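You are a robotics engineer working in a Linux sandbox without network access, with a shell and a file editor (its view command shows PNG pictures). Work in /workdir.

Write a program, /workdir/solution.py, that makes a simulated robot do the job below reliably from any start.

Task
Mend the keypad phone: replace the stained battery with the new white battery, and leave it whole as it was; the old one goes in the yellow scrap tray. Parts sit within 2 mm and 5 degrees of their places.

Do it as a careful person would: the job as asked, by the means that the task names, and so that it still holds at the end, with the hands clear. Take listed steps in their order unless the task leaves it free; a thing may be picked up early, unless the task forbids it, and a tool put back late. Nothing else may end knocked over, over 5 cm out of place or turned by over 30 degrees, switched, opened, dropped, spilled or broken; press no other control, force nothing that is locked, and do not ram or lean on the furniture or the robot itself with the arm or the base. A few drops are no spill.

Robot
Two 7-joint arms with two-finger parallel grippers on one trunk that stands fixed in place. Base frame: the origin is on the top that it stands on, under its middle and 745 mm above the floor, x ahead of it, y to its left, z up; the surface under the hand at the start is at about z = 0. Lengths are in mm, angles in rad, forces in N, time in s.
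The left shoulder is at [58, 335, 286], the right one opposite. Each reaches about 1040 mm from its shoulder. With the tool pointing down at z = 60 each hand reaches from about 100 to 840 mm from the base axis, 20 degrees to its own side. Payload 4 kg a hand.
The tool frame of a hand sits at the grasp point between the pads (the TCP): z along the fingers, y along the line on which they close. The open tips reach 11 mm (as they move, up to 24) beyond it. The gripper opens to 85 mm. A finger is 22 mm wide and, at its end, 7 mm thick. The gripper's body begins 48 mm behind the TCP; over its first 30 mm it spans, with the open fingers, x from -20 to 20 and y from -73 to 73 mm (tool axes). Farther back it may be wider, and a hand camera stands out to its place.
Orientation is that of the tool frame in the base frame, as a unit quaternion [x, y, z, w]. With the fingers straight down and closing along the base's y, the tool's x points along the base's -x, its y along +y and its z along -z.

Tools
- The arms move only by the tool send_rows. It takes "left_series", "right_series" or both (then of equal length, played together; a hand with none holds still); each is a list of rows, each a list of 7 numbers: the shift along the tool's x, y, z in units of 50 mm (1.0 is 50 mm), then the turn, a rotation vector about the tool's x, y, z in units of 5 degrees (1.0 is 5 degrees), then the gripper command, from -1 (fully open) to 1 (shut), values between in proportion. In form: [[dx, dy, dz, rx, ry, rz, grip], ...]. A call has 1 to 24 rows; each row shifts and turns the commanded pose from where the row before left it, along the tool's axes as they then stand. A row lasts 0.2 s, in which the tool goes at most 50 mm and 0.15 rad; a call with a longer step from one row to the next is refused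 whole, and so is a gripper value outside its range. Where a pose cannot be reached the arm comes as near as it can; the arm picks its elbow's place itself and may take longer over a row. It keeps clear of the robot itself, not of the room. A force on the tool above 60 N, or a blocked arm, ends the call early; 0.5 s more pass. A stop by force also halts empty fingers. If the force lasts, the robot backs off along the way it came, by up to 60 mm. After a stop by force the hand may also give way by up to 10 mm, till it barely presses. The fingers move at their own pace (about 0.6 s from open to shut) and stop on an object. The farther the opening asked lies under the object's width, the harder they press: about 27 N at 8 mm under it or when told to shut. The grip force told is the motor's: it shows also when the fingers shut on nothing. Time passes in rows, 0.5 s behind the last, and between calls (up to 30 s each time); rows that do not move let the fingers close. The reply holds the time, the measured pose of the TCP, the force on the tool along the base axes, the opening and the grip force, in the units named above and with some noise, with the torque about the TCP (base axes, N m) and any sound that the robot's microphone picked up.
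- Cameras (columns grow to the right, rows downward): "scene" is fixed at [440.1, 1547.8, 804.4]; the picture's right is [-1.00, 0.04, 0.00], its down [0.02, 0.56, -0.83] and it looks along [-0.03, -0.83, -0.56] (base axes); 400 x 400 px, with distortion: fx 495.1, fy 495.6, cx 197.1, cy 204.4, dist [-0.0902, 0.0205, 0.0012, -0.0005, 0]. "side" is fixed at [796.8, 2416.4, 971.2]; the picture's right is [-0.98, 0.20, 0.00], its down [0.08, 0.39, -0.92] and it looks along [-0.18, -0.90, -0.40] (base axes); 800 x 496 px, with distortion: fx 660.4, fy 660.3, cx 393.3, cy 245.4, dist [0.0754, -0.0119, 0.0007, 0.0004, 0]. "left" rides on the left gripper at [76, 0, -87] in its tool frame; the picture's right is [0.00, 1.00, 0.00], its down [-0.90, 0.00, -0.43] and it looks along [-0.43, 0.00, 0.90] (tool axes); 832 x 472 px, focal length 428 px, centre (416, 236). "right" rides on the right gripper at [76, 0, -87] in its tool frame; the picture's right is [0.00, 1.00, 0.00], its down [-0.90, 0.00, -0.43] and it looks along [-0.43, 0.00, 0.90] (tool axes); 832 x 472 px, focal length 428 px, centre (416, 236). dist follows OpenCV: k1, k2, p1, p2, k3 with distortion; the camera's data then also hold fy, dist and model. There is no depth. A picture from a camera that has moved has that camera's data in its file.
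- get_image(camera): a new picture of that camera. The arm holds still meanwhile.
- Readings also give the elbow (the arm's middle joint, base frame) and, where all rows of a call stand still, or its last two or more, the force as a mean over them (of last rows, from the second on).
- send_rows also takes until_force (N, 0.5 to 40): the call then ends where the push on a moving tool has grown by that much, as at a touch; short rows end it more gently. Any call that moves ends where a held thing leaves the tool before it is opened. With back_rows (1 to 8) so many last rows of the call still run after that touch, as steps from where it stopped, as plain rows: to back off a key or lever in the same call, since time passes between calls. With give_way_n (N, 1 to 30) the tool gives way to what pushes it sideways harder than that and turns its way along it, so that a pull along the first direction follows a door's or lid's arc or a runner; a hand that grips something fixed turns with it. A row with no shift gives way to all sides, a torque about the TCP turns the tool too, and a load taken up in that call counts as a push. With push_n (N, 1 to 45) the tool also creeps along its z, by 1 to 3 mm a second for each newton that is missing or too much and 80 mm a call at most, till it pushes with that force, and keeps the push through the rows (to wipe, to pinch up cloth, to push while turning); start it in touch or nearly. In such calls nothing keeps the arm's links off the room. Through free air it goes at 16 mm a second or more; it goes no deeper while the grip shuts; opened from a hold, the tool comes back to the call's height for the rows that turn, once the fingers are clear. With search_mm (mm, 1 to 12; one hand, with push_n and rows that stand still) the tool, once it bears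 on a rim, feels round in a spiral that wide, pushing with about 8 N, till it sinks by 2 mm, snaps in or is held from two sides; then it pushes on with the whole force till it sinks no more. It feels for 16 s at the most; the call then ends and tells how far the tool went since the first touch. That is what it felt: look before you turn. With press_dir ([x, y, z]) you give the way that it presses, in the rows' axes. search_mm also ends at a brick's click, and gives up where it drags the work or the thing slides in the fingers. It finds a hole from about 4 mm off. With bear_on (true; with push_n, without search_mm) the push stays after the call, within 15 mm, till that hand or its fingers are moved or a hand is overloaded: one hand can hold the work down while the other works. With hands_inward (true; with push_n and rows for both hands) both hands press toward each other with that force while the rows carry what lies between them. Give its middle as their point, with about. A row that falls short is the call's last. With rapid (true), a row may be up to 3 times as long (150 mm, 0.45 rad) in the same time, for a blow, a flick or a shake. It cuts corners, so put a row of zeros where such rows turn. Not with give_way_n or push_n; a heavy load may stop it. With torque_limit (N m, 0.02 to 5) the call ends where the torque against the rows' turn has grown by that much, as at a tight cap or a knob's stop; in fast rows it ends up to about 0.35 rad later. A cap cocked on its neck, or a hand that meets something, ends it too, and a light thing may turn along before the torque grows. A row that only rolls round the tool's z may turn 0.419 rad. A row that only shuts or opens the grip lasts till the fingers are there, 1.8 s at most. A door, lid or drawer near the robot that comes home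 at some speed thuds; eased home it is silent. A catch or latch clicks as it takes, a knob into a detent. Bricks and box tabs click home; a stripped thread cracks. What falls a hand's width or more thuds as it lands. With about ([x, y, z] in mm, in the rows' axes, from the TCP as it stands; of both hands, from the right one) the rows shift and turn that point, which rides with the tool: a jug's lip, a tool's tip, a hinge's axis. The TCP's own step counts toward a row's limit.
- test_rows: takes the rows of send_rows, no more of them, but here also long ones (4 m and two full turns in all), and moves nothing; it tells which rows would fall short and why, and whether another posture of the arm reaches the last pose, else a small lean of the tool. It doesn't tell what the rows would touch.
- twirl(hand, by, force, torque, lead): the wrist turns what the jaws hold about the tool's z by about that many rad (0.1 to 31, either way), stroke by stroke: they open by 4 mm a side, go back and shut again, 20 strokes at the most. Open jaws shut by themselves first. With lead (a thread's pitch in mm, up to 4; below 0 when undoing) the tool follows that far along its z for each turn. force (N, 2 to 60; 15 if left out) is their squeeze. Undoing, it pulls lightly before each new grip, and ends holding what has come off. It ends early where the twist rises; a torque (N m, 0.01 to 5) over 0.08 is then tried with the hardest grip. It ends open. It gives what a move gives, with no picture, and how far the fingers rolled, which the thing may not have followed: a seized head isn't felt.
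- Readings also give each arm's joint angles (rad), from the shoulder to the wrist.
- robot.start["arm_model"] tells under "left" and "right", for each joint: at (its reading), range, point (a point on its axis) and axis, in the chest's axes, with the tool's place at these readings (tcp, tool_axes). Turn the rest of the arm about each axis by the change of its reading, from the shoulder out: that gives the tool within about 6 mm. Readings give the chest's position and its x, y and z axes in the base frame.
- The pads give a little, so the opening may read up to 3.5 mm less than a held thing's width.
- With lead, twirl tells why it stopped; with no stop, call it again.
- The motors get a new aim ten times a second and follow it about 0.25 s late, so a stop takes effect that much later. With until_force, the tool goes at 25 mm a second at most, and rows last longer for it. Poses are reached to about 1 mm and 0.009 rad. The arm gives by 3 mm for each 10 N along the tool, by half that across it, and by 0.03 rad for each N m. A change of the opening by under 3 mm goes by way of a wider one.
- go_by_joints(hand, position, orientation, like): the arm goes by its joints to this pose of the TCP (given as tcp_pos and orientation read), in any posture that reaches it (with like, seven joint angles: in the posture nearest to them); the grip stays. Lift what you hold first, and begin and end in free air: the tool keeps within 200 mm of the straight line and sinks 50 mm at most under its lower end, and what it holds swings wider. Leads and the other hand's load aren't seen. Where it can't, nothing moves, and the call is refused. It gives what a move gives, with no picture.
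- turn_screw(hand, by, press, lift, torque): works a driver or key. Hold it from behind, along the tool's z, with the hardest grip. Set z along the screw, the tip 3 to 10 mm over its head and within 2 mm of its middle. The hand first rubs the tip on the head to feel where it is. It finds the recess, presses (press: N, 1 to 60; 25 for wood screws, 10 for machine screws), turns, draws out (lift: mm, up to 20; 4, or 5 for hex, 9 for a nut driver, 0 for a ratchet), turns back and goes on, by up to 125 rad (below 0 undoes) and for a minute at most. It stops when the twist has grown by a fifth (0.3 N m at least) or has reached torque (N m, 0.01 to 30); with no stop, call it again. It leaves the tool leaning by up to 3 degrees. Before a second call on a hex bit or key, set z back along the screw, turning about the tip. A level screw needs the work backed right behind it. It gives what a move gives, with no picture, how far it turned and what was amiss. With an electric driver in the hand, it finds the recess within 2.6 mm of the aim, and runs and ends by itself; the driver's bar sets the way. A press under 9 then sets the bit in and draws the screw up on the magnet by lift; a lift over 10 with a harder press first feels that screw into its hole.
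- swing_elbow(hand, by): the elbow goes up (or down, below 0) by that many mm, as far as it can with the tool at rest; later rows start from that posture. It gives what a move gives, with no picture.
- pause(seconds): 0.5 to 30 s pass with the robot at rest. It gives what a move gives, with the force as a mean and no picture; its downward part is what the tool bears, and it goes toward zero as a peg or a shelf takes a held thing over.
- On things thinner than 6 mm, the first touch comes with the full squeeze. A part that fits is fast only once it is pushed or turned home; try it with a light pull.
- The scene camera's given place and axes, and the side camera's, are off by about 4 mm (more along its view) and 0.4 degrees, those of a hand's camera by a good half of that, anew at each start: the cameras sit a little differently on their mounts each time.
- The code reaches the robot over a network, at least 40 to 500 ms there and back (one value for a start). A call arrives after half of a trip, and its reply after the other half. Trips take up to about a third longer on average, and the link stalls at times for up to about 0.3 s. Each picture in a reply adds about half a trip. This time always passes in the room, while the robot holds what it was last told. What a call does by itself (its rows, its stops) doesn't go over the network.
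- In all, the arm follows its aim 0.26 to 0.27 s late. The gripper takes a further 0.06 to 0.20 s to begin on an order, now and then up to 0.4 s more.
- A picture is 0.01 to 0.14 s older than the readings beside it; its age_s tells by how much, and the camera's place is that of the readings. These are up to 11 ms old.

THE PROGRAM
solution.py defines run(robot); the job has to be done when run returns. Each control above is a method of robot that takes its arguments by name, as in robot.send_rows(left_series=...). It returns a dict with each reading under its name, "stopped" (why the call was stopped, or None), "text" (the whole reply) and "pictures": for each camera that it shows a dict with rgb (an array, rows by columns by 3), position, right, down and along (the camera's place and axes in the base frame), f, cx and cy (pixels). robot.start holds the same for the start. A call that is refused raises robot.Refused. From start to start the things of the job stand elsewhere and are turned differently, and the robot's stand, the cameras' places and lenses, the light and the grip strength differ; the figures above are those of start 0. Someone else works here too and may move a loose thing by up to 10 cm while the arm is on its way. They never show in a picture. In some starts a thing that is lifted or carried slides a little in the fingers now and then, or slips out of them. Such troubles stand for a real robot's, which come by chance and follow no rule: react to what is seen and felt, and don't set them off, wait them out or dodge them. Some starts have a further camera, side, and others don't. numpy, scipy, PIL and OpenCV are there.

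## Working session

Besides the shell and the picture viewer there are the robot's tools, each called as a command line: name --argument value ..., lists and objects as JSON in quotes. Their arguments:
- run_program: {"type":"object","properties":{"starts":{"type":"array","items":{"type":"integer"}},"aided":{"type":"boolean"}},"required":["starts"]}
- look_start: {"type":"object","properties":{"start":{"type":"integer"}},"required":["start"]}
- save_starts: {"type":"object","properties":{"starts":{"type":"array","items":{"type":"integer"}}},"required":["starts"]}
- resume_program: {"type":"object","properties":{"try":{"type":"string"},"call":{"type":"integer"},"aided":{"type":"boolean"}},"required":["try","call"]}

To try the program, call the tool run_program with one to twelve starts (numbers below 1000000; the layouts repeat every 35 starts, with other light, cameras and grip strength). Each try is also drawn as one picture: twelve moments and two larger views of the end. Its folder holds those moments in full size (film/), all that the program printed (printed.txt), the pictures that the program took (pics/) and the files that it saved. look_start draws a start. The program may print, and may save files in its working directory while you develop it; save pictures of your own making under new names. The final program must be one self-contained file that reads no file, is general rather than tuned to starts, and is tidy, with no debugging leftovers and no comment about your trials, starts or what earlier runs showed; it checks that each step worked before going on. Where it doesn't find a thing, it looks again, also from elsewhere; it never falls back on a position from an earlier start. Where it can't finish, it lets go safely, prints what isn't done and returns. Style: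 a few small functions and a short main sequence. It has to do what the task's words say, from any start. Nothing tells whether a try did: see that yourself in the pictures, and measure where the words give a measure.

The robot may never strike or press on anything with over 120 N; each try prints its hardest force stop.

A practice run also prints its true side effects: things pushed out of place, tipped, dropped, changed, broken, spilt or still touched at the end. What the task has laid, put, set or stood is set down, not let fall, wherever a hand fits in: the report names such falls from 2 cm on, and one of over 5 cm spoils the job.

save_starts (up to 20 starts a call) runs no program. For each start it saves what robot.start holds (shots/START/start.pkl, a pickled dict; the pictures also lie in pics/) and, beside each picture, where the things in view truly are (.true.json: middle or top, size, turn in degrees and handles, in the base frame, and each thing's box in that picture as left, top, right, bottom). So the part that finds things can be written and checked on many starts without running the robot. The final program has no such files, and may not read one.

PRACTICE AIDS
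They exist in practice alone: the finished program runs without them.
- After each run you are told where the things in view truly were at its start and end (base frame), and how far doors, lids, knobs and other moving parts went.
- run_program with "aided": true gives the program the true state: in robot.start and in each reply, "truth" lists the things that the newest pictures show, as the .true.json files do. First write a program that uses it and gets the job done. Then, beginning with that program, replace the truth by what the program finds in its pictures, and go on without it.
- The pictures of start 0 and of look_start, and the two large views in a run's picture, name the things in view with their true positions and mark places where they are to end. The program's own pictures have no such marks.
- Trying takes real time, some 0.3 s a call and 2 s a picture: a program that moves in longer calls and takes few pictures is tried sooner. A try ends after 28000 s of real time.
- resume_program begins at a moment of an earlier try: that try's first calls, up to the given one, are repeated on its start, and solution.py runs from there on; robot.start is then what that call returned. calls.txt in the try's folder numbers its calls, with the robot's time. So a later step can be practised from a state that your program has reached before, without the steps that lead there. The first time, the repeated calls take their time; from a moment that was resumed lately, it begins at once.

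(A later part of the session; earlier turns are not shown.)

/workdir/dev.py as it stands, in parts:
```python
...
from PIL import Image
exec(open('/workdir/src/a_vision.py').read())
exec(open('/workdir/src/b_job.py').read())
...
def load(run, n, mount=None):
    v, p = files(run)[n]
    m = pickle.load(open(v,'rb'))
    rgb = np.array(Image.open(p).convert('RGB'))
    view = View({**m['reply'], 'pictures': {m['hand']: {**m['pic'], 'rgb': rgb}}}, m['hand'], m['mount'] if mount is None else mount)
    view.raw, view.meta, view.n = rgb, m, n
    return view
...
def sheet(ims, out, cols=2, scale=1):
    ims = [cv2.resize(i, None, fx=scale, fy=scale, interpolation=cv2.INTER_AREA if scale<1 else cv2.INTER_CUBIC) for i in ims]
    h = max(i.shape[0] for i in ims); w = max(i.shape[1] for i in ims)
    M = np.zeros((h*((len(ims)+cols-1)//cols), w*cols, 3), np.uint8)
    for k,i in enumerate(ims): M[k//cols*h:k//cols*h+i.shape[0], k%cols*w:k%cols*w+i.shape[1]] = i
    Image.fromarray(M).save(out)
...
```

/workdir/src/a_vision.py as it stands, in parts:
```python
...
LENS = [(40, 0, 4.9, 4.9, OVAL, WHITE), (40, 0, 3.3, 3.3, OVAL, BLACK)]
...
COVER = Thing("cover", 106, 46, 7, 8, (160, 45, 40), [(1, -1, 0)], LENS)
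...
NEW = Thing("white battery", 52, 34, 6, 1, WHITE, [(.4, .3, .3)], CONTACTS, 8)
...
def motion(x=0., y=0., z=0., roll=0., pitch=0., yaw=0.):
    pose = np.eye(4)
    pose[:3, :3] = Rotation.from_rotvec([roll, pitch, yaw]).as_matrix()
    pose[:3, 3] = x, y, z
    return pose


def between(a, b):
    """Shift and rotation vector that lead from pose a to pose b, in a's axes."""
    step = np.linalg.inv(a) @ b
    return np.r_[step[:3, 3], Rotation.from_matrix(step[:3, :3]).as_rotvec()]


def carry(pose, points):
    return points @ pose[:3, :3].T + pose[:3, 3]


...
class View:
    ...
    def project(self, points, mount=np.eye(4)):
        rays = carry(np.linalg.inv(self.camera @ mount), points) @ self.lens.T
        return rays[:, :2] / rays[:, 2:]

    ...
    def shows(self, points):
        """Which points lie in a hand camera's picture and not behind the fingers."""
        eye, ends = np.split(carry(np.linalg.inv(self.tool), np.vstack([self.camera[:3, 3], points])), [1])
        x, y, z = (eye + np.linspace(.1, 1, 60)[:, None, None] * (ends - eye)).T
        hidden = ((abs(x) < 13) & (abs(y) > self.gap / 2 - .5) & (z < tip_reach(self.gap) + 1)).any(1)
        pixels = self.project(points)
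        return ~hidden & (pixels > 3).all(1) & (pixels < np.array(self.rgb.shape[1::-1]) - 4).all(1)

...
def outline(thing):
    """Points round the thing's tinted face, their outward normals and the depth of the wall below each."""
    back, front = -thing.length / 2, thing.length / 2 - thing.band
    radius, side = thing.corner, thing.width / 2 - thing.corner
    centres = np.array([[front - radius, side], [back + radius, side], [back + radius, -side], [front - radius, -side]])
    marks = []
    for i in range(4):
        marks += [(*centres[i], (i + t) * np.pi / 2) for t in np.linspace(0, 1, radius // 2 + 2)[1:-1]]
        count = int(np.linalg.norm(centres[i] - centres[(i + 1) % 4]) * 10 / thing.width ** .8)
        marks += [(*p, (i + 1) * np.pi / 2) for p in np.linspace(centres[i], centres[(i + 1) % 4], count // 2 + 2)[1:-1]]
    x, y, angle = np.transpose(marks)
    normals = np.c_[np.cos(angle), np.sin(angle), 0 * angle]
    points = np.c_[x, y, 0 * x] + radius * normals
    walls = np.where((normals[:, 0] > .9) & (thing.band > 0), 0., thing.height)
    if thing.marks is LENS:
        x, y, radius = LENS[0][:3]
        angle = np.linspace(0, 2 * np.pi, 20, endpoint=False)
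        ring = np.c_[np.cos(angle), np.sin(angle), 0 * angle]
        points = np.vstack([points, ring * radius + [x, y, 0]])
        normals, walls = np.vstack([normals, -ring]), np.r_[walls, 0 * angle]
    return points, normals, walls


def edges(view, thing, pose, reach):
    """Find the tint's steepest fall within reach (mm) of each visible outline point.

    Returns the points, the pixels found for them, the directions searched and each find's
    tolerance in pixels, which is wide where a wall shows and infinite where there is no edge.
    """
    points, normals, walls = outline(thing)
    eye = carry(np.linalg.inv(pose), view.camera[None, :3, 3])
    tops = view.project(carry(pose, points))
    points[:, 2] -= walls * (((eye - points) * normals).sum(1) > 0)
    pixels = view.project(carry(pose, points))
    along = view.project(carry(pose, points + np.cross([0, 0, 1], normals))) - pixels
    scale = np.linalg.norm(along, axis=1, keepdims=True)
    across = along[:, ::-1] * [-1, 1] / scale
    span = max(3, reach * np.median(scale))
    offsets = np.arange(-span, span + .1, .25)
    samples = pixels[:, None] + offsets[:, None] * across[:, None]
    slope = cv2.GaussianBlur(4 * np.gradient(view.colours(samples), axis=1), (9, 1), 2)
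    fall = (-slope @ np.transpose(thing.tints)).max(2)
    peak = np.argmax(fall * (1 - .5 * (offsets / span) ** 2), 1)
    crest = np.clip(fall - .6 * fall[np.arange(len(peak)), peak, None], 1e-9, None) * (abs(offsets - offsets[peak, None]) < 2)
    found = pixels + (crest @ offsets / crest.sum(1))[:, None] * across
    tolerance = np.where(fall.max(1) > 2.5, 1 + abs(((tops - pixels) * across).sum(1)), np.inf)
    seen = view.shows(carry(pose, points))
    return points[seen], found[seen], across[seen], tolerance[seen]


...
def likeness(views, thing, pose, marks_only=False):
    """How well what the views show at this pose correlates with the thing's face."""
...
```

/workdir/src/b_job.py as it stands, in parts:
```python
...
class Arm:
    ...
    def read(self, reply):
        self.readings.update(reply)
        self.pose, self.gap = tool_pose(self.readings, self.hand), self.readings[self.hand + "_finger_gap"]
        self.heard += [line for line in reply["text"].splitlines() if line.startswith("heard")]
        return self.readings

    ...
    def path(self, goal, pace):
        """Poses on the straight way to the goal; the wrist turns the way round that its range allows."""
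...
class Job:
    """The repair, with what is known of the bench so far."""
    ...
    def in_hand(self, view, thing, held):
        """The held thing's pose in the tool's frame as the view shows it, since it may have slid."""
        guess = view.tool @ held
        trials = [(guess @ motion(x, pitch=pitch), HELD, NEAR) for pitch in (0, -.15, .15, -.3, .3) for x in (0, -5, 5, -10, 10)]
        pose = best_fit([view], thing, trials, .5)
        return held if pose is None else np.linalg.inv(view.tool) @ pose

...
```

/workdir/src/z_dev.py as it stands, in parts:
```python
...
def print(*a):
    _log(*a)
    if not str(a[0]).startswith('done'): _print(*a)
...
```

View /workdir/v1.png

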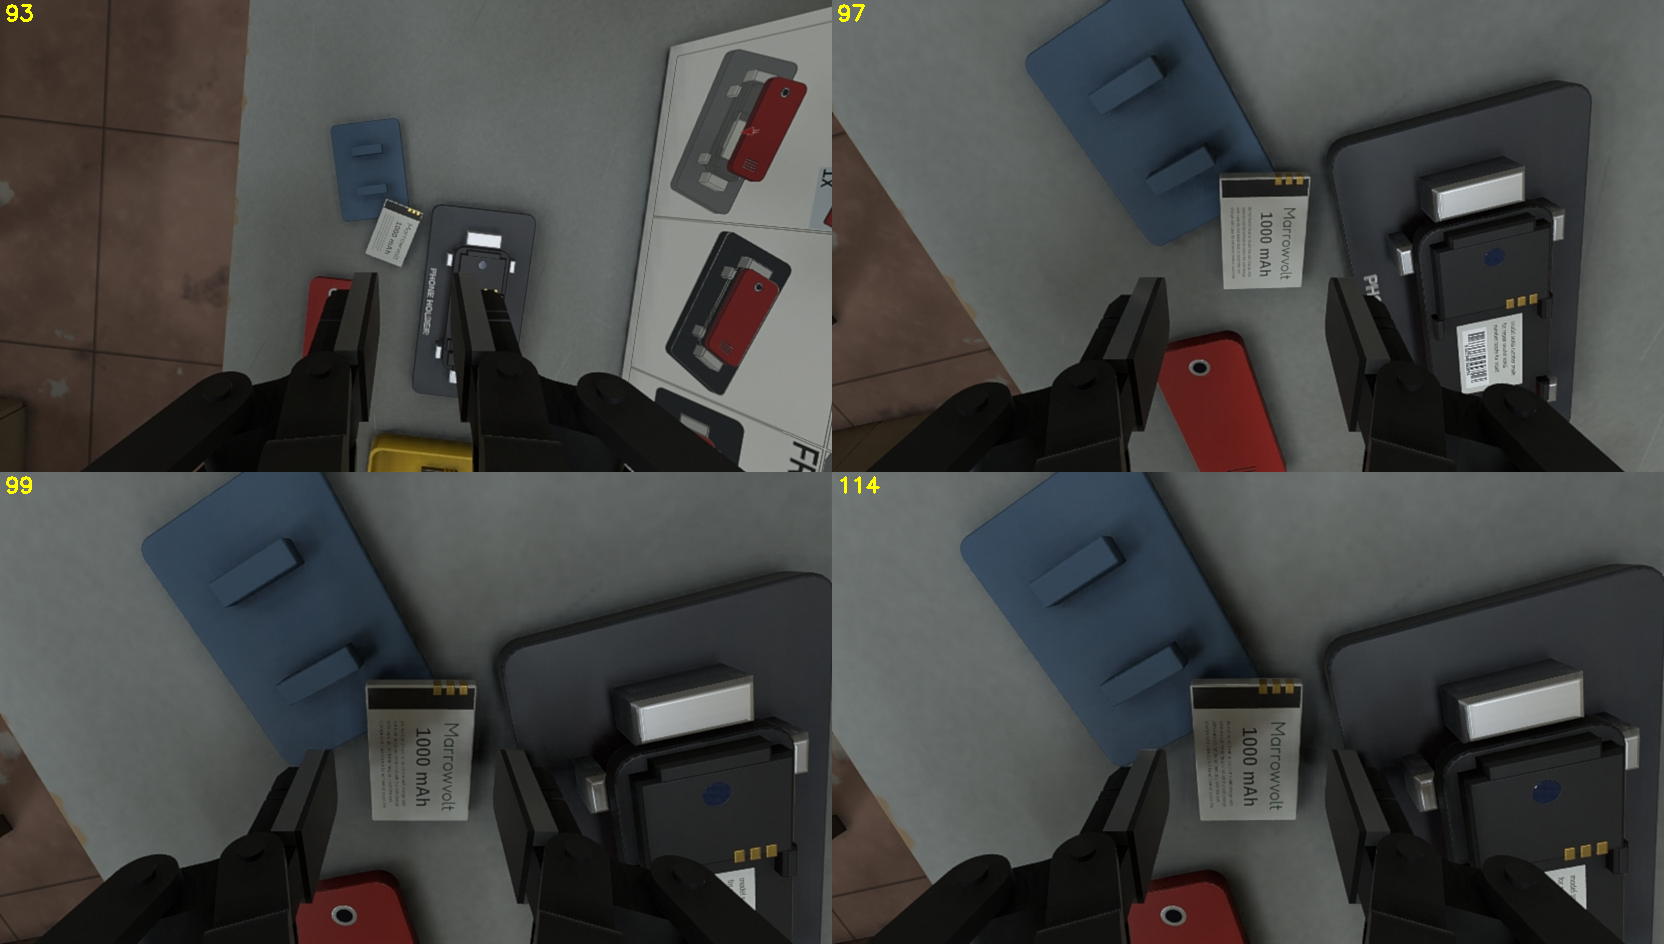

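```bash
cd /workdir && python3 - <<'E'
from dev import *
def P(x,y,z,r,p,yw): 
    m=np.eye(4); m[:3,:3]=Rotation.from_euler('xyz',[r,p,yw],degrees=True).as_matrix(); m[:3,3]=x,y,z; return m
v=load('014_start9',79)
ims=[]
for pose in (P(455.48,512.79,54.44,0,0,45.02),P(453.27,510.78,51.31,0,10.04,45.26)):
    im=cv2.resize(v.raw,None,fx=5,fy=5,interpolation=cv2.INTER_CUBIC)
    pts,found,ac,tol=edges(v,NEW,pose,1)
    for u,f,t in zip(v.project(carry(pose,pts)),found,tol):
        cv2.circle(im,(int((u[0]+.5)*5),int((u[1]+.5)*5)),3,(0,255,0),-1)
        cv2.circle(im,(int((f[0]+.5)*5),int((f[1]+.5)*5)),2,(255,0,0) if np.isfinite(t) else (0,0,255),-1)
    ims.append(im[5*160:5*360,5*340:5*500])
sheet(ims,'v1.png')
E
```

```text
(no output)
```

View /workdir/v1.png

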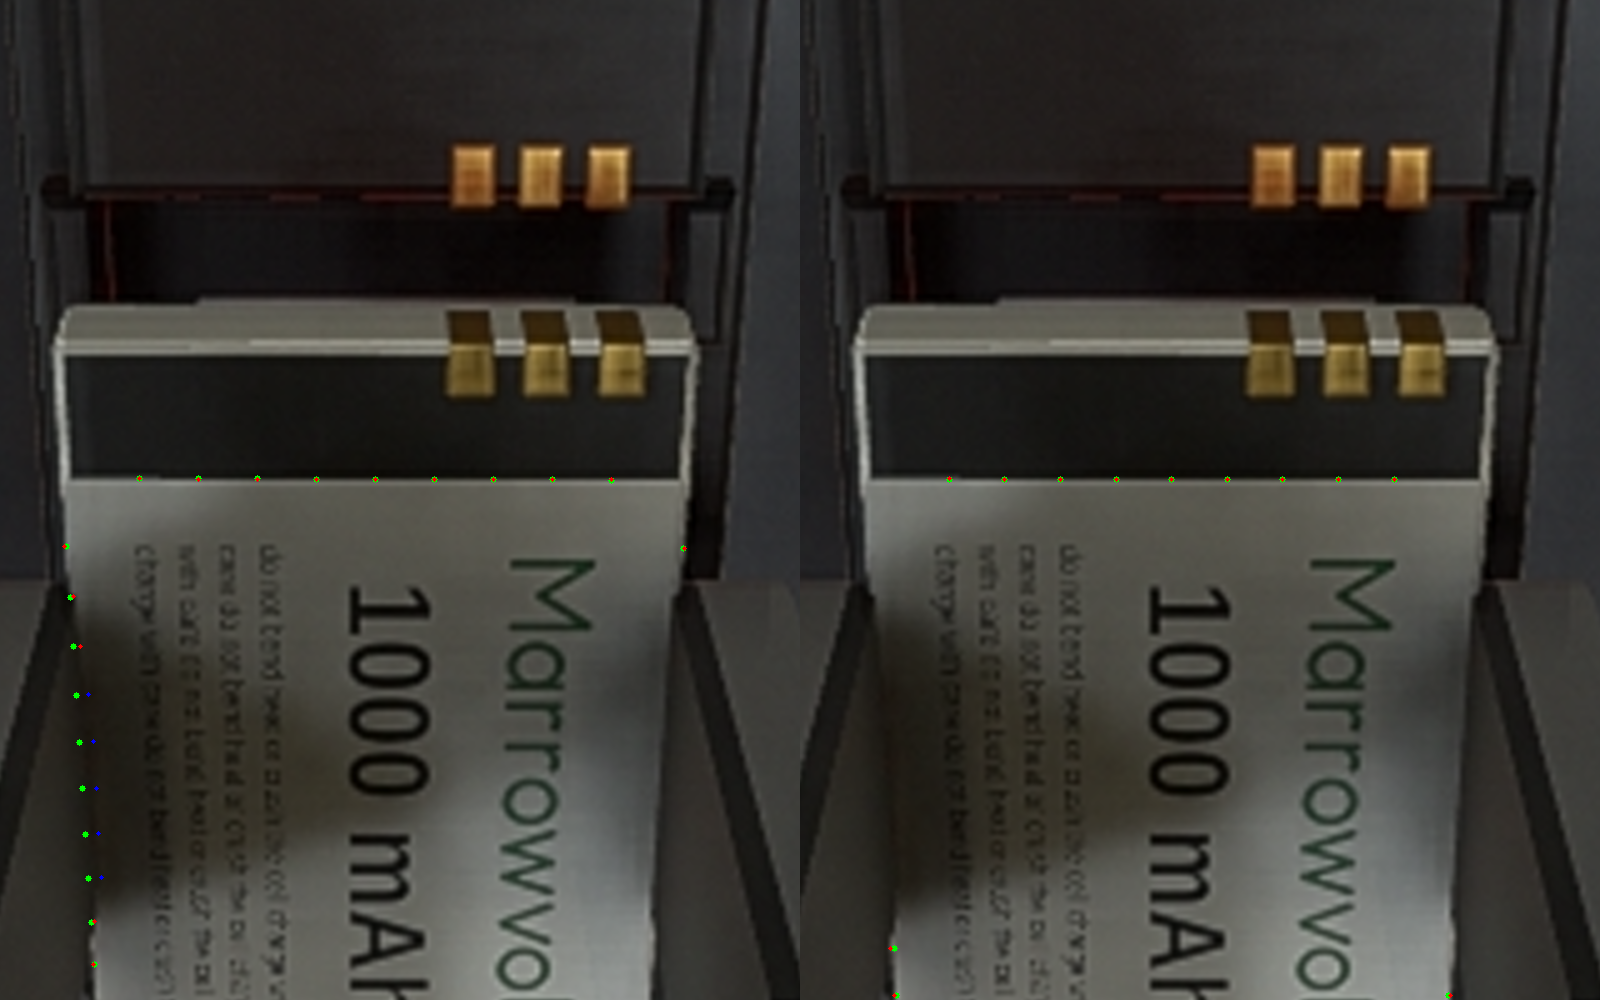

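```bash
cd /workdir && awk '/^  7[0-9] |^  8[0-9] |^  9[0-9] |^  1[0-9][0-9] /{p=1} p' runs/014_start18/log.txt | awk '/FIT/{last=$0; next} {if(last!=""){print last; last=""}; print}' | cut -c1-190 | sed -n '1,125p'
```

```text
  70 t114.4 feel<close_in<pick n9 615.9 651.4 51.7 0.1 0.2 16.4 f 1 gap 48.3 
  71 LOOK close_in<pick 
     FIT white battery [69, 71] free4 match 1.00 [616.56 649.98 19.32 0.00 0.00 16.34] TRUE [617.0, 650.0, 16.0] -164.0 0
  72 t116.4 feel<close_in<pick n6 616.1 649.3 37.7 -0.0 -0.3 16.4 f 0 gap 48.3 
  73 LOOK close_in<pick 
     FIT white battery [73] free6 match 0.95 [615.84 649.58 18.54 0.16 0.45 16.09] TRUE [617.0, 650.0, 16.0] -164.0 0
  74 t117.8 open_to<pick n1 616.1 649.3 38.1 -0.0 -0.3 16.4 f 1 gap 34.3 
  75 t119.2 feel<pick n4 616.7 649.3 45.2 -0.0 -0.3 16.4 f 1 gap 34.3 
  76 t120.4 pick n3 616.0 650.8 71.3 -0.0 -0.3 16.6 f 2 gap 34.3 
  77 t123.3 travel<bring<insert<fit_new n11 467.0 523.2 71.5 -0.2 -0.4 43.2 f 0 gap 22.0 ['stopped in row 11 (left hand): the held thing left the tool; the commanded pose is now the measured
  78 LOOK is_seated<fit_new 
     FIT white battery [78] free6 match 0.00 [456.56 513.01 37.45 0.00 0.00 45.03] TRUE [465.0, 545.0, 39.0] -141.0 0
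     SEATED white battery False [456.56 513.01 37.45 0.00 0.00 45.03]
  79 t124.5 travel<find<find_again n2 466.2 522.9 132.7 -0.1 -0.5 43.2 f 0 gap 22.0 
  80 t125.7 travel<find<find_again n3 467.7 524.2 131.8 -0.1 -19.8 43.4 f 1 gap 21.5 
  81 LOOK find<find_again 
  82 t127.1 travel<find<find_again n3 467.9 524.4 202.6 -0.0 -19.8 43.2 f 1 gap 22.0 
  83 t127.9 travel<find<find_again n1 468.0 524.6 202.1 -0.0 -19.8 43.2 f 1 gap 22.0 
  84 LOOK find<find_again 
     FIT white battery [81, 84] free6 match 0.62 [459.01 551.35 10.42 8.07 28.57 130.68] TRUE [465.0, 545.0, 39.0] -141.0 0
  85 t134.4 travel<find<find_again n3 467.3 526.9 271.9 -0.0 -19.8 43.2 f 1 gap 22.0 
  86 t135.2 travel<find<find_again n1 467.4 526.9 271.9 -0.0 -19.8 43.2 f 1 gap 22.0 
  87 LOOK find<find_again 
     FIT white battery [81, 84, 87] free4 match 0.97 [464.89 545.23 43.23 0.00 0.00 38.84] TRUE [465.0, 545.0, 39.0] -141.0 0
  88 t139.3 open_to<pick n1 467.2 526.5 271.6 0.2 -20.0 43.3 f 1 gap 47.8 
  89 t140.7 travel<close_in<pick n4 465.6 546.0 271.0 0.0 -0.3 38.9 f 1 gap 47.8 
  90 t142.3 travel<close_in<pick n5 465.3 546.8 111.6 0.2 -0.1 38.9 f 1 gap 47.8 
  91 LOOK close_in<pick 
     FIT white battery [91] free6 match 0.90 [468.54 549.93 57.40 -7.96 -7.83 43.79] TRUE [465.0, 545.0, 39.0] -141.0 0
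  92 t144.8 feel<close_in<pick n8 464.7 545.3 73.8 0.3 0.0 38.5 f 1 gap 47.8 
  93 LOOK close_in<pick 
     FIT white battery [91, 93] free6 match 0.81 [464.06 544.81 42.10 1.31 0.89 38.55] TRUE [465.0, 545.0, 39.0] -141.0 0
  94 t146.8 feel<close_in<pick n6 465.2 544.0 60.9 1.3 0.9 38.4 f 1 gap 47.8 
  95 t147.7 feel<settle<close_in<pick n1 464.7 544.2 60.9 1.2 0.9 38.5 f 1 gap 47.8 
  96 t148.5 feel<settle<close_in<pick n1 463.9 544.6 59.7 1.2 0.9 38.5 f 1 gap 47.6 
  97 LOOK close_in<pick 
     FIT white battery [97] free6 match 0.86 [464.11 544.05 41.47 1.77 0.84 38.17] TRUE [465.0, 545.0, 39.0] -141.0 0
  98 t149.7 open_to<pick n1 464.1 544.4 60.4 1.1 0.8 38.5 f 2 gap 34.0 
  99 t151.1 feel<pick n4 463.3 544.5 66.9 1.2 0.9 38.5 f 0 gap 34.0 
  100 t151.9 pick n1 463.9 544.4 71.5 1.3 0.9 38.5 f 1 gap 34.0 
  101 t152.9 travel<bring<insert<fit_new n2 456.4 512.9 71.7 0.1 -0.6 45.2 f 0 gap 34.0 
  102 LOOK insert<fit_new 
     FIT white battery [102] free5 match 0.88 [464.49 520.80 58.98 0.20 16.64 44.74] TRUE [458.0, 514.0, 51.0] -134.0 2
     INHAND white battery [11.19 0.19 12.81 0.05 -17.15 0.48] was [0.48 0.02 18.29 0.20 -0.06 -0.01]
     FIT holder [102] free3 match 1.00 [462.26 518.52 13.68 0.00 0.00 44.93] TRUE [463.0, 520.0, 15.0] -135.0 0
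  103 t155.5 feel<insert<fit_new n9 450.8 508.3 64.8 0.0 -9.0 45.2 f 2 gap 34.0 ['stopped in row 6 TOUCH']
  104 t156.9 insert<fit_new n4 451.3 507.6 70.2 0.1 -9.6 45.2 f 1 gap 34.0 
  105 LOOK insert<fit_new 
     FIT white battery [105] free5 match 0.60 [464.94 521.52 57.22 0.33 5.29 44.92] TRUE [455.0, 511.0, 50.0] -134.0 11
     INHAND white battery [11.66 -0.16 13.06 -0.03 -17.53 0.75] was [11.19 0.19 12.81 0.05 -17.15 0.48]
     FIT holder [105] free3 match 1.00 [462.73 519.33 13.68 0.00 0.00 44.94] TRUE [463.0, 520.0, 15.0] -135.0 0
  106 t159.3 feel<insert<fit_new n7 450.0 506.1 66.2 -0.1 -13.1 45.2 f 1 gap 34.0 ['stopped in row 4 TOUCH']
  107 t160.7 insert<fit_new n4 449.9 505.2 70.5 -0.1 -13.1 45.2 f 1 gap 34.0 
  108 LOOK insert<fit_new 
     FIT white battery [108] free5 match 0.47 [464.81 519.65 57.80 0.20 7.13 44.88] TRUE [454.0, 510.0, 50.0] -134.0 14
     INHAND white battery [12.02 0.10 13.06 -0.18 -18.92 1.18] was [11.66 -0.16 13.06 -0.03 -17.53 0.75]
     FIT holder [108] free3 match 1.00 [462.86 519.07 13.68 0.00 0.00 44.96] TRUE [463.0, 520.0, 15.0] -135.0 0
  109 t162.9 feel<insert<fit_new n7 448.4 505.1 66.8 0.1 -15.1 45.8 f 1 gap 34.0 ['stopped in row 4 TOUCH']
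  110 t164.3 insert<fit_new n4 448.5 504.0 73.3 -0.2 -15.5 45.8 f 1 gap 34.0 
  111 LOOK insert<fit_new 
     FIT white battery [111] free5 match 0.47 [463.92 520.31 60.85 0.23 17.30 45.39] TRUE [453.0, 509.0, 54.0] -134.0 17
     INHAND white battery [1.27 0.21 17.13 -0.15 0.99 0.37] was [12.02 0.10 13.06 -0.18 -18.92 1.18]
     FIT holder [111] free3 match 1.00 [462.65 519.33 13.68 0.00 0.00 44.99] TRUE [463.0, 520.0, 15.0] -135.0 0
  112 t167.1 feel<insert<fit_new n6 455.3 513.6 64.8 0.2 0.8 45.3 f 0 gap 34.0 
  113 t168.1 feel<insert<fit_new n2 456.7 512.5 63.1 0.2 0.7 45.3 f 1 gap 34.0 
  114 t171.1 feel<insert<fit_new n11 456.0 512.4 55.2 0.2 0.7 45.3 f 1 gap 34.0 ['stopped in row 11 TOUCH']
  115 t172.9 feel<insert<fit_new n8 456.0 512.5 55.1 0.2 1.0 45.4 f 1 gap 34.0 ['stopped in row 6 TOUCH']
  116 t174.1 feel<set_down<insert<fit_new n6 456.0 512.5 55.2 0.2 1.0 45.4 f 1 gap 34.0 ['stopped in row 3 TOUCH']
  117 t175.1 open_to<let_go<set_down<insert<fit_new n1 456.0 512.5 55.1 0.2 1.0 45.4 f 1 gap 46.9 
  118 t176.3 let_go<set_down<insert<fit_new n3 456.9 514.4 95.4 0.1 0.9 45.4 f 1 gap 46.9 
  119 LOOK is_seated<fit_new 
     FIT white battery [119] free4 match 1.00 [456.76 513.04 38.17 0.00 0.00 45.46] TRUE [457.0, 514.0, 34.0] -135.0 0
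     SEATED white battery True [456.33 512.46 37.45 0.00 0.00 44.99]
done: fit the white battery
  120 t177.7 open_to<pick n1 456.9 514.3 95.4 0.2 0.9 45.4 f 1 gap 60.1 
  121 t179.1 travel<close_in<pick n4 352.1 576.3 98.1 -0.3 -0.2 45.3 f 1 gap 60.1 
  122 t179.9 travel<close_in<pick n1 351.6 576.7 75.4 -0.0 -0.1 45.3 f 0 gap 60.1 
  123 LOOK close_in<pick 
     FIT cover [123] free4 match 1.00 [351.34 574.49 7.32 0.00 0.00 45.03] TRUE [352.0, 575.0, 4.0] -135.0 0
  124 t182.5 feel<close_in<pick n9 352.2 573.7 37.3 -0.1 -0.1 45.2 f 0 gap 60.1 
  125 LOOK close_in<pick 
     FIT cover [123, 125] free4 match 1.00 [351.36 574.65 7.62 0.00 0.00 45.01] TRUE [352.0, 575.0, 4.0] -135.0 0
  126 t184.4 feel<close_in<pick n6 351.9 575.1 23.8 -0.0 -0.1 45.3 f 0 gap 60.1 
  127 t185.2 feel<settle<close_in<pick n1 352.0 575.1 23.9 -0.2 -0.2 44.7 f 1 gap 60.1 
  128 t186.1 feel<settle<close_in<pick n1 351.7 574.2 23.9 0.1 0.1 45.0 f 1 gap 60.1 
  129 LOOK close_in<pick 
     FIT cover [129] free4 match 1.00 [351.24 574.55 7.47 0.00 0.00 45.03] TRUE [352.0, 575.0, 4.0] -135.0 0
  130 t187.2 open_to<pick n1 351.5 574.1 23.8 0.0 0.1 45.0 f 1 gap 45.9 
  131 t188.6 feel<pick n4 350.9 574.7 30.6 0.0 0.1 45.0 f 1 gap 45.9 
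  132 t190.0 pick n4 351.2 575.0 71.7 0.0 0.1 45.0 f 1 gap 45.9 
  133 t192.0 travel<bring<insert<fit_cover n7 462.5 517.3 71.0 0.1 0.1 45.0 f 1 gap 33.8 
  134 t192.8 travel<find<find_again n2 462.5 517.7 71.5 0.0 0.1 45.0 f 1 gap 34.0 ['stopped in row 1 (left hand): the held thing left the tool; the commanded pose is now the measured one']
  135 LOOK find<find_again 
  136 t194.3 travel<find<find_again n4 464.7 517.6 199.1 0.0 0.0 45.0 f 1 gap 34.0 
  137 t195.6 travel<find<find_again n3 462.9 518.3 200.8 0.1 -20.1 44.9 f 1 gap 34.0 
  138 LOOK find<find_again 
  139 t198.6 travel<find<find_again n3 463.1 517.7 271.1 0.1 -20.2 44.8 f 1 gap 34.0 
  140 t199.4 travel<find<find_again n1 462.9 517.8 270.7 0.2 -20.1 44.9 f 1 gap 34.0 
  141 LOOK find<find_again 
     FIT cover [138, 141] free6 match 1.00 [502.57 480.67 16.20 27.71 0.44 44.90] TRUE [501.0, 482.0, 14.0] -135.0 27
  142 t201.8 open_to<pick n1 462.9 517.8 270.7 0.2 -20.1 44.9 f 1 gap 60.0 
  143 t203.4 travel<close_in<pick n5 525.1 458.1 271.1 27.7 0.3 45.0 f 2 gap 60.0 
  144 t205.2 travel<close_in<pick n6 526.2 459.4 76.6 27.9 0.5 45.0 f 1 gap 60.0 
  145 LOOK close_in<pick 
     FIT cover [145] free6 match 1.00 [502.53 480.68 18.08 27.73 -0.51 44.71] TRUE [501.0, 482.0, 14.0] -135.0 27
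  146 t207.6 feel<close_in<pick n8 512.5 470.8 44.3 27.8 -0.3 45.0 f 1 gap 60.0 
  147 LOOK close_in<pick 
     FIT cover [145, 147] free6 match 0.52 [502.89 480.44 18.01 27.27 -0.36 44.86] TRUE [501.0, 482.0, 14.0] -135.0 27
  148 t208.9 pick n2 513.2 469.3 59.5 27.7 -0.3 45.0 f 1 gap 60.0 
  149 t209.9 travel<find<find_again<pick n2 512.3 469.9 119.5 27.7 -0.3 44.9 f 1 gap 60.0 
  150 t211.6 travel<find<find_again<pick n5 511.2 470.6 119.4 -0.3 -20.3 44.7 f 1 gap 60.0 
  151 LOOK find<find_again<pick 
  152 t212.9 travel<find<find_again<pick n3 512.4 469.4 189.6 -0.3 -20.3 44.7 f 1 gap 60.0 
  153 t213.7 travel<find<find_again<pick n1 512.6 469.5 189.2 -0.3 -20.3 44.7 f 1 gap 60.0 
  154 LOOK find<find_again<pick 
     FIT cover [151, 154] free6 match 1.00 [502.31 480.86 17.69 28.29 -0.30 45.04] TRUE [501.0, 482.0, 14.0] -135.0 27
  155 t215.5 open_to<pick n1 512.6 469.5 189.3 -0.3 -20.3 44.7 f 2 gap 60.0 
  156 t217.2 travel<close_in<pick n5 523.5 458.6 189.1 28.1 -0.4 44.7 f 1 gap 60.0 
  157 t218.8 travel<close_in<pick n4 523.7 460.1 75.8 28.4 -0.2 44.8 f 1 gap 60.0 
  158 LOOK close_in<pick 
     FIT cover [158] free6 match 1.00 [502.54 480.63 18.30 27.79 -0.54 44.74] TRUE [501.0, 482.0, 14.0] -135.0 27
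  159 t221.2 feel<close_in<pick n8 510.9 471.3 44.8 27.9 -0.6 44.8 f 1 gap 60.0 
  160 LOOK close_in<pick 
     FIT cover [158, 160] free6 match 0.99 [502.54 480.75 18.13 27.64 -0.31 44.84] TRUE [501.0, 482.0, 14.0] -135.0 27
  161 t223.3 feel<close_in<pick n6 509.7 474.8 33.1 27.5 -0.2 44.7 f 3 gap 60.0 
```

```bash
cd /workdir && awk '/FIT/{last=$0; next} {if(last!=""){print last; last=""}; print}' runs/014_start2/log.txt | cut -c1-190 | sed -n '48,85p'
```

```text
  39 t78.5 feel<pick n4 464.4 517.6 63.0 -0.4 -0.2 44.8 f 6 gap 35.6 ['heard: pop']
  40 t79.5 pick n1 462.0 519.8 68.9 -0.0 -0.1 44.9 f 0 gap 34.2 ['stopped in row 1 (left hand): the held thing left the tool; the commanded pose is now the measured one']
  41 t80.8 open_to<pick n1 462.0 519.8 68.9 -0.0 -0.1 44.9 f 1 gap 60.4 
  42 t81.9 pick n2 460.8 521.0 83.5 -0.0 -0.1 45.0 f 0 gap 60.4 
  43 t83.0 travel<find<find_again<pick n2 460.3 521.1 145.3 -0.0 -0.1 44.9 f 1 gap 60.4 
  44 t84.2 travel<find<find_again<pick n3 461.7 521.0 144.8 -0.2 -20.0 44.9 f 1 gap 60.4 
  45 LOOK find<find_again<pick 
  46 t85.7 travel<find<find_again<pick n3 461.1 519.2 215.3 -0.2 -20.0 44.9 f 0 gap 60.4 
  47 t86.5 travel<find<find_again<pick n1 461.1 519.0 214.9 -0.1 -20.0 44.9 f 0 gap 60.4 
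  48 LOOK find<find_again<pick 
     FIT cover [45, 48] free6 match 0.99 [458.47 523.67 40.41 -6.96 0.27 43.85] TRUE [459.0, 523.0, 37.0] -136.0 9
  49 t88.6 open_to<pick n1 461.1 519.0 214.9 -0.1 -20.0 44.9 f 1 gap 60.4 
  50 t89.8 travel<close_in<pick n3 453.4 528.8 215.5 -7.3 0.1 43.8 f 1 gap 60.4 
  51 t91.3 travel<close_in<pick n4 452.7 529.0 107.6 -7.2 0.2 43.8 f 1 gap 60.4 
  52 LOOK close_in<pick 
     FIT cover [52] free6 match 1.00 [458.19 523.59 41.34 -8.99 -0.65 43.92] TRUE [459.0, 523.0, 37.0] -136.0 9
  53 t93.8 feel<close_in<pick n8 454.1 526.8 71.3 -9.1 -0.8 43.8 f 0 gap 60.4 
  54 LOOK close_in<pick 
     FIT cover [52, 54] free6 match 1.00 [458.17 523.51 41.40 -9.25 -0.49 43.89] TRUE [459.0, 523.0, 37.0] -136.0 9
  55 t96.1 feel<close_in<pick n6 454.8 526.0 57.9 -9.3 -0.3 43.8 f 1 gap 60.4 
  56 t96.9 feel<settle<close_in<pick n1 455.6 525.6 57.7 -9.3 -0.3 43.8 f 1 gap 60.4 
  57 LOOK close_in<pick 
     FIT cover [57] free6 match 1.00 [458.04 523.66 41.20 -8.93 -0.34 43.88] TRUE [459.0, 523.0, 37.0] -136.0 9
  58 t98.3 open_to<pick n1 456.1 525.3 57.5 -9.3 -0.3 43.8 f 1 gap 46.0 
  59 t99.8 feel<pick n4 457.4 525.6 64.3 -9.3 -0.3 43.8 f 0 gap 46.0 
  60 t100.6 pick n1 457.6 525.1 71.2 -9.3 -0.3 44.0 f 1 gap 46.0 
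  61 t102.5 travel<bring<lay_cover_aside n6 349.0 573.2 71.9 0.0 -0.3 45.1 f 0 gap 46.0 
  62 t105.0 feel<set_down<lay_cover_aside n9 349.3 573.6 30.6 0.2 -0.1 45.0 f 1 gap 46.0 
  63 t106.8 feel<set_down<lay_cover_aside n10 349.7 572.8 24.3 0.2 -0.1 45.1 f 1 gap 46.0 ['stopped in row 6 TOUCH']
  64 t108.1 open_to<let_go<set_down<lay_cover_aside n1 348.5 572.9 24.7 0.0 0.1 45.0 f 1 gap 58.4 
  65 t109.4 let_go<set_down<lay_cover_aside n3 348.9 572.9 64.0 -0.1 0.0 45.0 f 0 gap 58.4 
  66 LOOK locate<lay_cover_aside 
     FIT cover [66] free4 match 1.00 [349.16 573.35 7.38 0.00 0.00 44.69] TRUE [350.0, 574.0, 4.0] -135.0 0
done: take the cover off
  67 t110.7 open_to<pick n1 349.4 572.7 63.5 0.0 0.1 45.0 f 0 gap 48.3 
  68 t111.7 travel<close_in<pick n2 349.7 574.3 105.3 0.0 0.0 45.0 f 0 gap 48.3 
  69 t113.3 travel<close_in<pick n4 452.8 513.4 106.3 0.1 0.2 44.9 f 0 gap 48.3 
  70 LOOK close_in<pick 
```

```bash
cd /workdir && grep -A27 "102 LOOK" runs/014_start18/log.txt | cut -c1-150 | head -30; python3 - <<'E'
from dev import *
def P(x,y,z,r,p,yw): 
    m=np.eye(4); m[:3,:3]=Rotation.from_euler('xyz',[r,p,yw],degrees=True).as_matrix(); m[:3,3]=x,y,z; return m
v=load('014_start18',102)
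ims=[]
for pose in (P(457.5,513.5,54.2,0,0,45.5),P(464.49,520.80,58.98,0.20,16.64,44.74)):
    im=cv2.resize(v.raw,None,fx=3,fy=3,interpolation=cv2.INTER_CUBIC)
    pts,found,ac,tol=edges(v,NEW,pose,1)
    for u,f,t in zip(v.project(carry(pose,pts)),found,tol):
        cv2.circle(im,(int((u[0]+.5)*3),int((u[1]+.5)*3)),3,(0,255,0),-1)
        cv2.circle(im,(int((f[0]+.5)*3),int((f[1]+.5)*3)),2,(255,0,0) if np.isfinite(t) else (0,0,255),-1)
    ims.append(im[3*150:3*440,3*300:3*540])
    print(likeness([v],NEW,pose),likeness([v],NEW,pose,True))
sheet(ims,'v1.png')
E
```

```text
  102 LOOK insert<fit_new 
     FIT white battery [102] free5 match 0.76 [457.55 513.04 54.63 0.36 -1.54 44.61] TRUE [458.0, 514.0, 51.0] -134.0 2
     FIT white battery [102] free5 match 0.76 [457.53 513.02 54.59 0.35 -1.51 44.60] TRUE [458.0, 514.0, 51.0] -134.0 2
     FIT white battery [102] free5 match 0.64 [463.09 519.27 55.39 0.34 -0.53 44.98] TRUE [458.0, 514.0, 51.0] -134.0 2
     FIT white battery [102] free5 match 0.61 [451.84 507.34 54.97 0.38 -3.74 44.59] TRUE [458.0, 514.0, 51.0] -134.0 2
     FIT white battery [102] free5 match 0.77 [464.58 520.81 55.52 0.34 -0.82 44.96] TRUE [458.0, 514.0, 51.0] -134.0 2
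     FIT white battery [102] free5 match 0.76 [457.54 513.04 54.62 0.36 -1.53 44.61] TRUE [458.0, 514.0, 51.0] -134.0 2
     FIT white battery [102] free5 match 0.56 [456.88 511.59 58.20 0.75 -11.75 43.16] TRUE [458.0, 514.0, 51.0] -134.0 2
     FIT white battery [102] free5 match 0.71 [457.83 514.22 51.35 0.54 -14.83 44.24] TRUE [458.0, 514.0, 51.0] -134.0 2
     FIT white battery [102] free5 match 0.47 [451.01 506.43 55.57 0.45 -7.47 44.30] TRUE [458.0, 514.0, 51.0] -134.0 2
     FIT white battery [102] free5 match 0.73 [464.93 521.12 54.58 0.35 -6.53 45.09] TRUE [458.0, 514.0, 51.0] -134.0 2
     FIT white battery [102] free5 match 0.76 [457.53 513.04 54.61 0.35 -1.52 44.61] TRUE [458.0, 514.0, 51.0] -134.0 2
     FIT white battery [102] free5 match 0.67 [453.95 509.56 49.34 0.21 18.80 44.69] TRUE [458.0, 514.0, 51.0] -134.0 2
     FIT white battery [102] free5 match 0.83 [462.58 519.22 57.71 0.10 12.13 43.80] TRUE [458.0, 514.0, 51.0] -134.0 2
     FIT white battery [102] free5 match 0.50 [451.76 507.29 54.76 0.47 -3.53 44.75] TRUE [458.0, 514.0, 51.0] -134.0 2
     FIT white battery [102] free5 match 0.77 [464.57 520.80 55.50 0.33 -0.82 44.97] TRUE [458.0, 514.0, 51.0] -134.0 2
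     FIT white battery [102] free5 match 0.58 [457.75 514.02 52.10 0.49 -12.35 44.50] TRUE [458.0, 514.0, 51.0] -134.0 2
     FIT white battery [102] free5 match 0.59 [456.18 510.61 59.71 1.10 -16.73 42.45] TRUE [458.0, 514.0, 51.0] -134.0 2
     FIT white battery [102] free5 match 0.54 [458.41 514.63 50.34 0.58 -19.79 44.54] TRUE [458.0, 514.0, 51.0] -134.0 2
     FIT white battery [102] free5 match 0.56 [454.77 510.25 61.20 0.41 -21.62 44.81] TRUE [458.0, 514.0, 51.0] -134.0 2
     FIT white battery [102] free5 match 0.26 [463.85 521.23 53.88 1.94 -9.51 39.16] TRUE [458.0, 514.0, 51.0] -134.0 2
     FIT white battery [102] free5 match 0.76 [456.35 512.97 56.11 0.17 10.67 44.54] TRUE [458.0, 514.0, 51.0] -134.0 2
     FIT white battery [102] free5 match 0.67 [453.93 509.56 49.32 0.18 18.84 44.70] TRUE [458.0, 514.0, 51.0] -134.0 2
     FIT white battery [102] free5 match 0.88 [464.49 520.81 59.00 0.20 16.59 44.74] TRUE [458.0, 514.0, 51.0] -134.0 2
     FIT white battery [102] free5 match 0.54 [450.13 505.09 56.78 0.09 34.37 48.36] TRUE [458.0, 514.0, 51.0] -134.0 2
     FIT white battery [102] free5 match 0.88 [464.49 520.80 58.98 0.20 16.64 44.74] TRUE [458.0, 514.0, 51.0] -134.0 2
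     INHAND white battery [11.19 0.19 12.81 0.05 -17.15 0.48] was [0.48 0.02 18.29 0.20 -0.06 -0.01]
     FIT holder [102] free3 match 1.00 [462.26 518.52 13.68 0.00 0.00 44.93] TRUE [463.0, 520.0, 15.0] -135.0 0
0.3870814960985794 0.3459489876889383
0.4453559147000228 0.3942003390882075
```

View /workdir/v1.png

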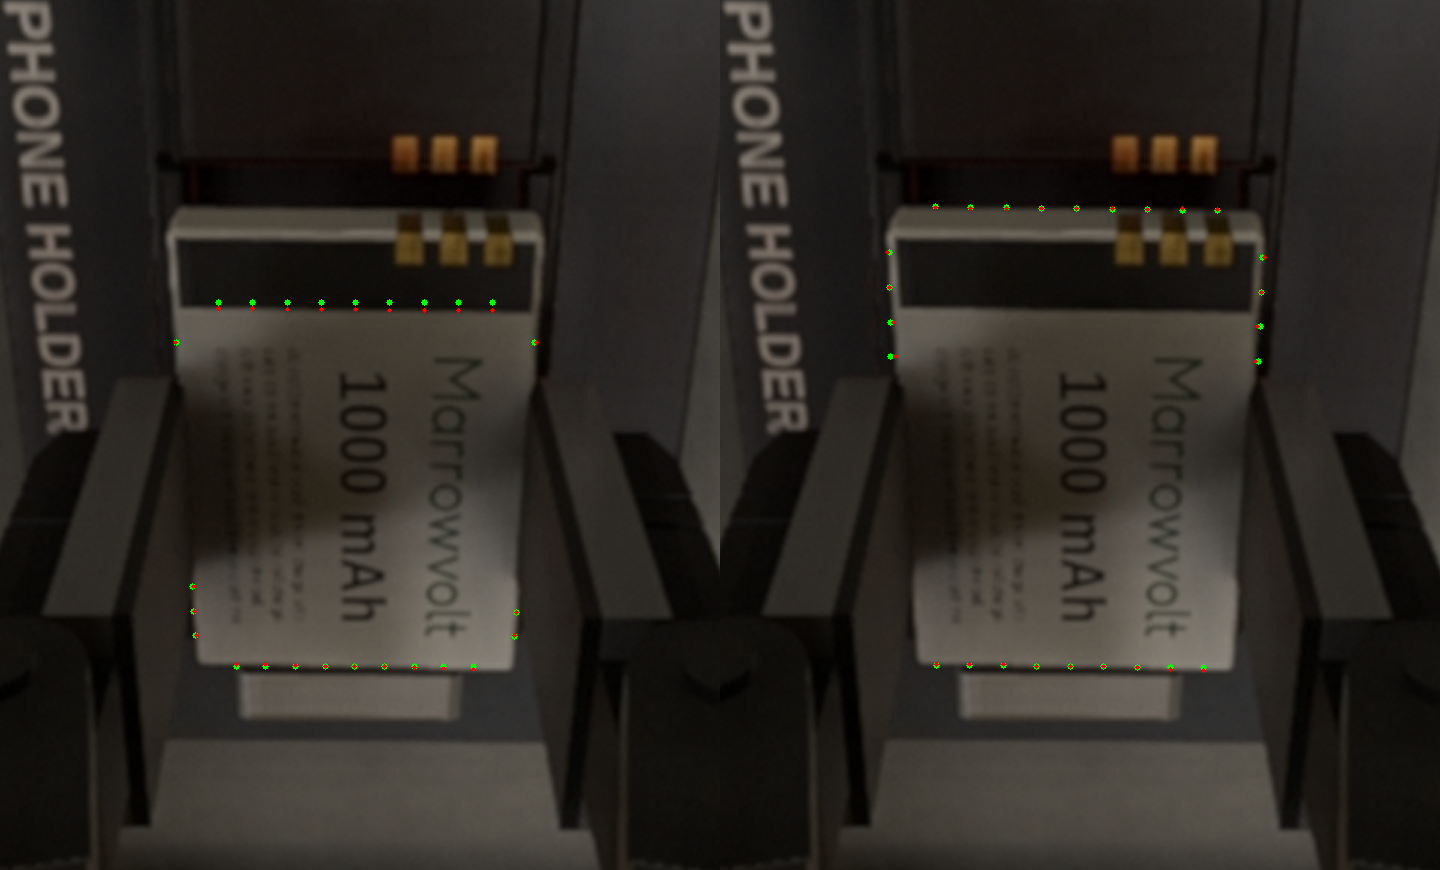

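```bash
cd /workdir && cat t_bat2.py | head -40; cat > t_hand.py <<'E'
from dev import *
import re, sys, time
def P(x,y,z,r,p,yw): 
    m=np.eye(4); m[:3,:3]=Rotation.from_euler('xyz',[r,p,yw],degrees=True).as_matrix(); m[:3,3]=x,y,z; return m
def cases(runs):
    for d in runs:
        run=os.path.basename(d); n=0; fresh=False
        if not os.path.exists(d+'/log.txt'): continue
        for l in open(d+'/log.txt'):
            m=re.match(r'\s+(\d+) LOOK',l)
            if m: n=int(m[1])
            if 'open_to<pick' in l: fresh=True
            if 'INHAND' in l and fresh:
                fresh=False
                a,b=[[float(x) for x in g.split()] for g in re.findall(r'\[(.*?)\]',l)]
                yield run,n,(NEW if 'white' in l else COVER),P(*b)@motion(roll=np.pi)
if __name__=='__main__':
    rng=np.random.default_rng(0)
    for run,n,thing,held in cases(sorted(glob.glob('runs/013_*')+glob.glob('runs/014_*'))[int(sys.argv[2])::2]):
        if thing.name[0]!=sys.argv[1]: continue
        v=load(run,n); out=[]
        t0=time.time()
        for k in range(4):
            d=motion() if k==0 else motion(rng.uniform(-9,9),0,rng.uniform(0,3),pitch=rng.uniform(-.3,.3))
            h=Job.in_hand(None,v,thing,held@d)
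            e=between(held,h); e[3:]*=57.3
            out.append(' '.join(f'{x:5.1f}' for x in e[[0,2,4]])+('*' if abs(e[0])>1.5 or abs(e[4])>3.5 else ' '))
        print(run,n,'|'.join(out),f'{time.time()-t0:.0f}s',flush=True)
E
python3 - <<'E'
a=open('/workdir/src/a_vision.py').read()
old=a[a.index('    walls = np.where((normals[:, 0] > .9)'):a.index('def edges(')]
new='''    walls = np.where((normals[:, 0] > .9) & (thing.band > 0), 0., thing.height)
    if thing.marks is LENS:
        x, y, radius = LENS[0][:3]
        angle = np.linspace(0, 2 * np.pi, 20, endpoint=False)
        ring = np.c_[np.cos(angle), np.sin(angle), 0 * angle]
        points = np.vstack([points, ring * radius + [x, y, 0]])
        normals, walls = np.vstack([normals, -ring]), np.r_[walls, 0 * angle]
    if thing is NEW:
        extra = [(25.2, y, -1, 0) for y in np.linspace(-1, 13, 8)] + [(x, s * 16.2, 0, -s) for x in (19.5, 21, 22.5) for s in (1, -1)]
        x, y, nx, ny = np.transpose(extra)
        points, normals, walls = np.vstack([points, np.c_[x, y, 0 * x]]), np.vstack([normals, np.c_[nx, ny, 0 * x]]), np.r_[walls, 0 * x]
    return points, normals, walls


'''
a=a.replace(old,new).replace("(abs(y) > self.gap / 2 - .5)","(abs(y) > self.gap / 2 - 2)")
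open('/workdir/src/a_vision.py','w').write(a)
E
(timeout 500 python3 t_hand.py w 0 > a.txt 2>&1 &); timeout 500 python3 t_hand.py w 1; sleep 5; cat a.txt
```

```text
from dev import *
import re
def parse(run):
    d = 'runs/' + run
    f = d+'/log.txt' if os.path.exists(d+'/log.txt') else d+'/printed.txt'
    out = []
    for l in open(f):
        m = re.match(r'\s+FIT (.*?) \[([\d, ]+)\] free(\d) match ([\d.]+) \[(.*?)\](?: TRUE \[(.*?)\] (\S+) (\S+))?', l)
        if m: out.append((m[1], [int(x) for x in m[2].split(',')], int(m[3]), float(m[4]), np.array(m[5].split(), float), None if m[6] is None else np.array(m[6].split(','), float)))
    return out
def topose(a):
    p = np.eye(4); p[:3,3] = a[:3]; p[:3,:3] = Rotation.from_euler('xyz', a[3:], degrees=True).as_matrix(); return p
if __name__ == '__main__':
  for run in ('012_start0','012_start6','012_start12','012_start25'):
    fits = parse(run)
    ztop = [f for f in fits if f[0]=='cover' and f[2]==3][0][4][2]
    for name, th in (('white battery', NEW), ('stained battery', OLD)):
        for f in fits:
            if f[0]==name and f[2]==4 and len(f[1])==1:
                v = load(run, f[1][0]); p = levelled(topose(f[4]))
                z = ztop - 38.5 + f[5][2] + 3
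                p[2,3] = z
                p, _ = fit([v], th, p, FLAT, (4,2))
                pts, found, across, tol = edges(v, th, p, 2)
                rays = np.c_[found, np.ones(len(found))] @ np.linalg.inv(v.lens).T
                T = np.linalg.inv(p) @ v.camera
                d = rays @ T[:3,:3].T; q = T[:3,3] + d*((pts[:,2]-T[2,3])/d[:,2])[:,None]
                g = lambda m, k: np.median(q[m,k]) if m.any() else np.nan
                fr, bk = g(pts[:,0]>18.5,0), g(pts[:,0]<-25.5,0); l, r = g(pts[:,1]>16.9,1), g(pts[:,1]<-16.9,1)
                print(run, name, f[1], f'z {z:.1f} dist {np.linalg.norm(T[:3,3]):.0f} len {fr-bk:.2f} width {l-r:.2f}', 'true', f[5], 'fit', show(p)[:2])
013_start10 85   1.4   1.3  -0.9 |  1.4   1.3  -0.9 |  1.4   1.3  -0.9 |  1.4   1.3  -0.9  1s
013_start4 88   0.3   1.1  -0.4 |  0.3   1.1  -0.4 |  0.3   1.0  -0.4 |  0.3   1.1  -0.4  1s
013_start9 82   0.8   3.0   4.7*|  0.8   1.1  -0.8 |  0.8   3.0   4.6*|  0.8   3.0   4.7* 5s
013_start9 115   0.8   0.8  -0.4 |  0.8   0.8  -0.4 |  0.8   0.8  -0.4 |  0.8   0.8  -0.4  1s
014_start11 80   0.6   0.2  -0.5 |  0.6   0.2  -0.5 |  0.6   0.2  -0.5 |  0.5   1.7   3.8* 2s
014_start11 108  -0.4  -0.2  -0.5 | -0.4  -0.2  -0.5 | -0.4  -0.2  -0.5 | -0.4  -0.2  -0.5  2s
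014_start15 83   0.5   0.4  -0.6 |  0.5   0.4  -0.6 |  0.6   0.4  -0.6 |  0.6   0.4  -0.6  2s
014_start17 82   0.6   1.2  -1.1 |  0.6   2.4   2.4 |  0.6   1.2  -1.1 |  0.6   1.2  -1.1  2s
014_start19 83   0.7   0.7  -0.7 |  0.7   0.7  -0.7 |  0.7   0.7  -0.7 |  0.7   0.7  -0.7  1s
014_start19 110  -0.2   0.1  -0.3 | -0.2   0.1  -0.3 | -0.2   0.1  -0.3 | -0.2   0.1  -0.3  2s
014_start9 79   1.0   1.3  -0.2 |  1.0   2.8   4.3*|  1.0   2.8   4.3*|  1.0   2.8   4.3* 3s
014_start9 107   0.7   0.4  -0.7 |  0.7   0.4  -0.7 |  0.7   0.4  -0.7 |  0.8   3.0   7.1* 3s
013_start14 84   0.1   1.7   3.3 |  0.1   0.4  -0.5 |  0.1   0.4  -0.4 |  0.1   1.7   3.3  1s
013_start14 112  -0.1   0.3  -0.2 | -0.1   0.3  -0.2 | -0.1   0.3  -0.2 | -0.1   0.3  -0.2  1s
013_start5 83   1.0   1.2  -0.8 |  1.0   1.2  -0.8 |  1.0   1.2  -0.8 |  1.0   1.2  -0.8  1s
014_start1 77   0.2   0.8  -0.9 |  0.2   0.8  -0.9 |  0.2   0.8  -0.9 |  0.2   0.8  -0.9  0s
014_start14 79  -0.0   0.2  -0.6 | -0.0   0.2  -0.6 | -0.0   0.2  -0.6 | -0.7   0.7   4.2* 3s
014_start14 106   0.3   0.4  -0.5 |  0.3   0.4  -0.5 |  0.3   0.4  -0.5 |  0.3   0.4  -0.5  2s
014_start16 80   1.1   3.4   5.3*|  1.1   3.4   5.3*|  1.1   1.4  -0.6 |  1.1   3.4   5.3* 5s
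014_start16 108   0.0   0.0  -0.3 |  0.0   0.1  -0.3 |  0.0   0.0  -0.3 |  0.1   0.1  -0.3  1s
014_start16 135   1.0   0.4  -1.0 |  1.0   0.4  -1.0 |  1.0   0.4  -1.0 |  1.0   0.4  -1.0  1s
014_start18 102   0.4   1.4  -1.3 |  0.3   1.4  -1.3 |  0.4   1.4  -1.3 |  0.3   1.4  -1.3  0s
014_start2 99  -0.4   0.8  -0.6 | -0.4   0.8  -0.6 | -0.4   0.8  -0.6 | -0.4   0.8  -0.6  1s
014_start3 77   1.0   1.2  -0.7 |  1.0   1.2  -0.7 |  1.0   1.2  -0.7 |  1.0   1.2  -0.7  1s
014_start3 105   1.2   1.3  -1.0 |  1.2   1.3  -1.0 |  1.3   3.7   5.8*|  1.2   1.3  -1.0  2s
```

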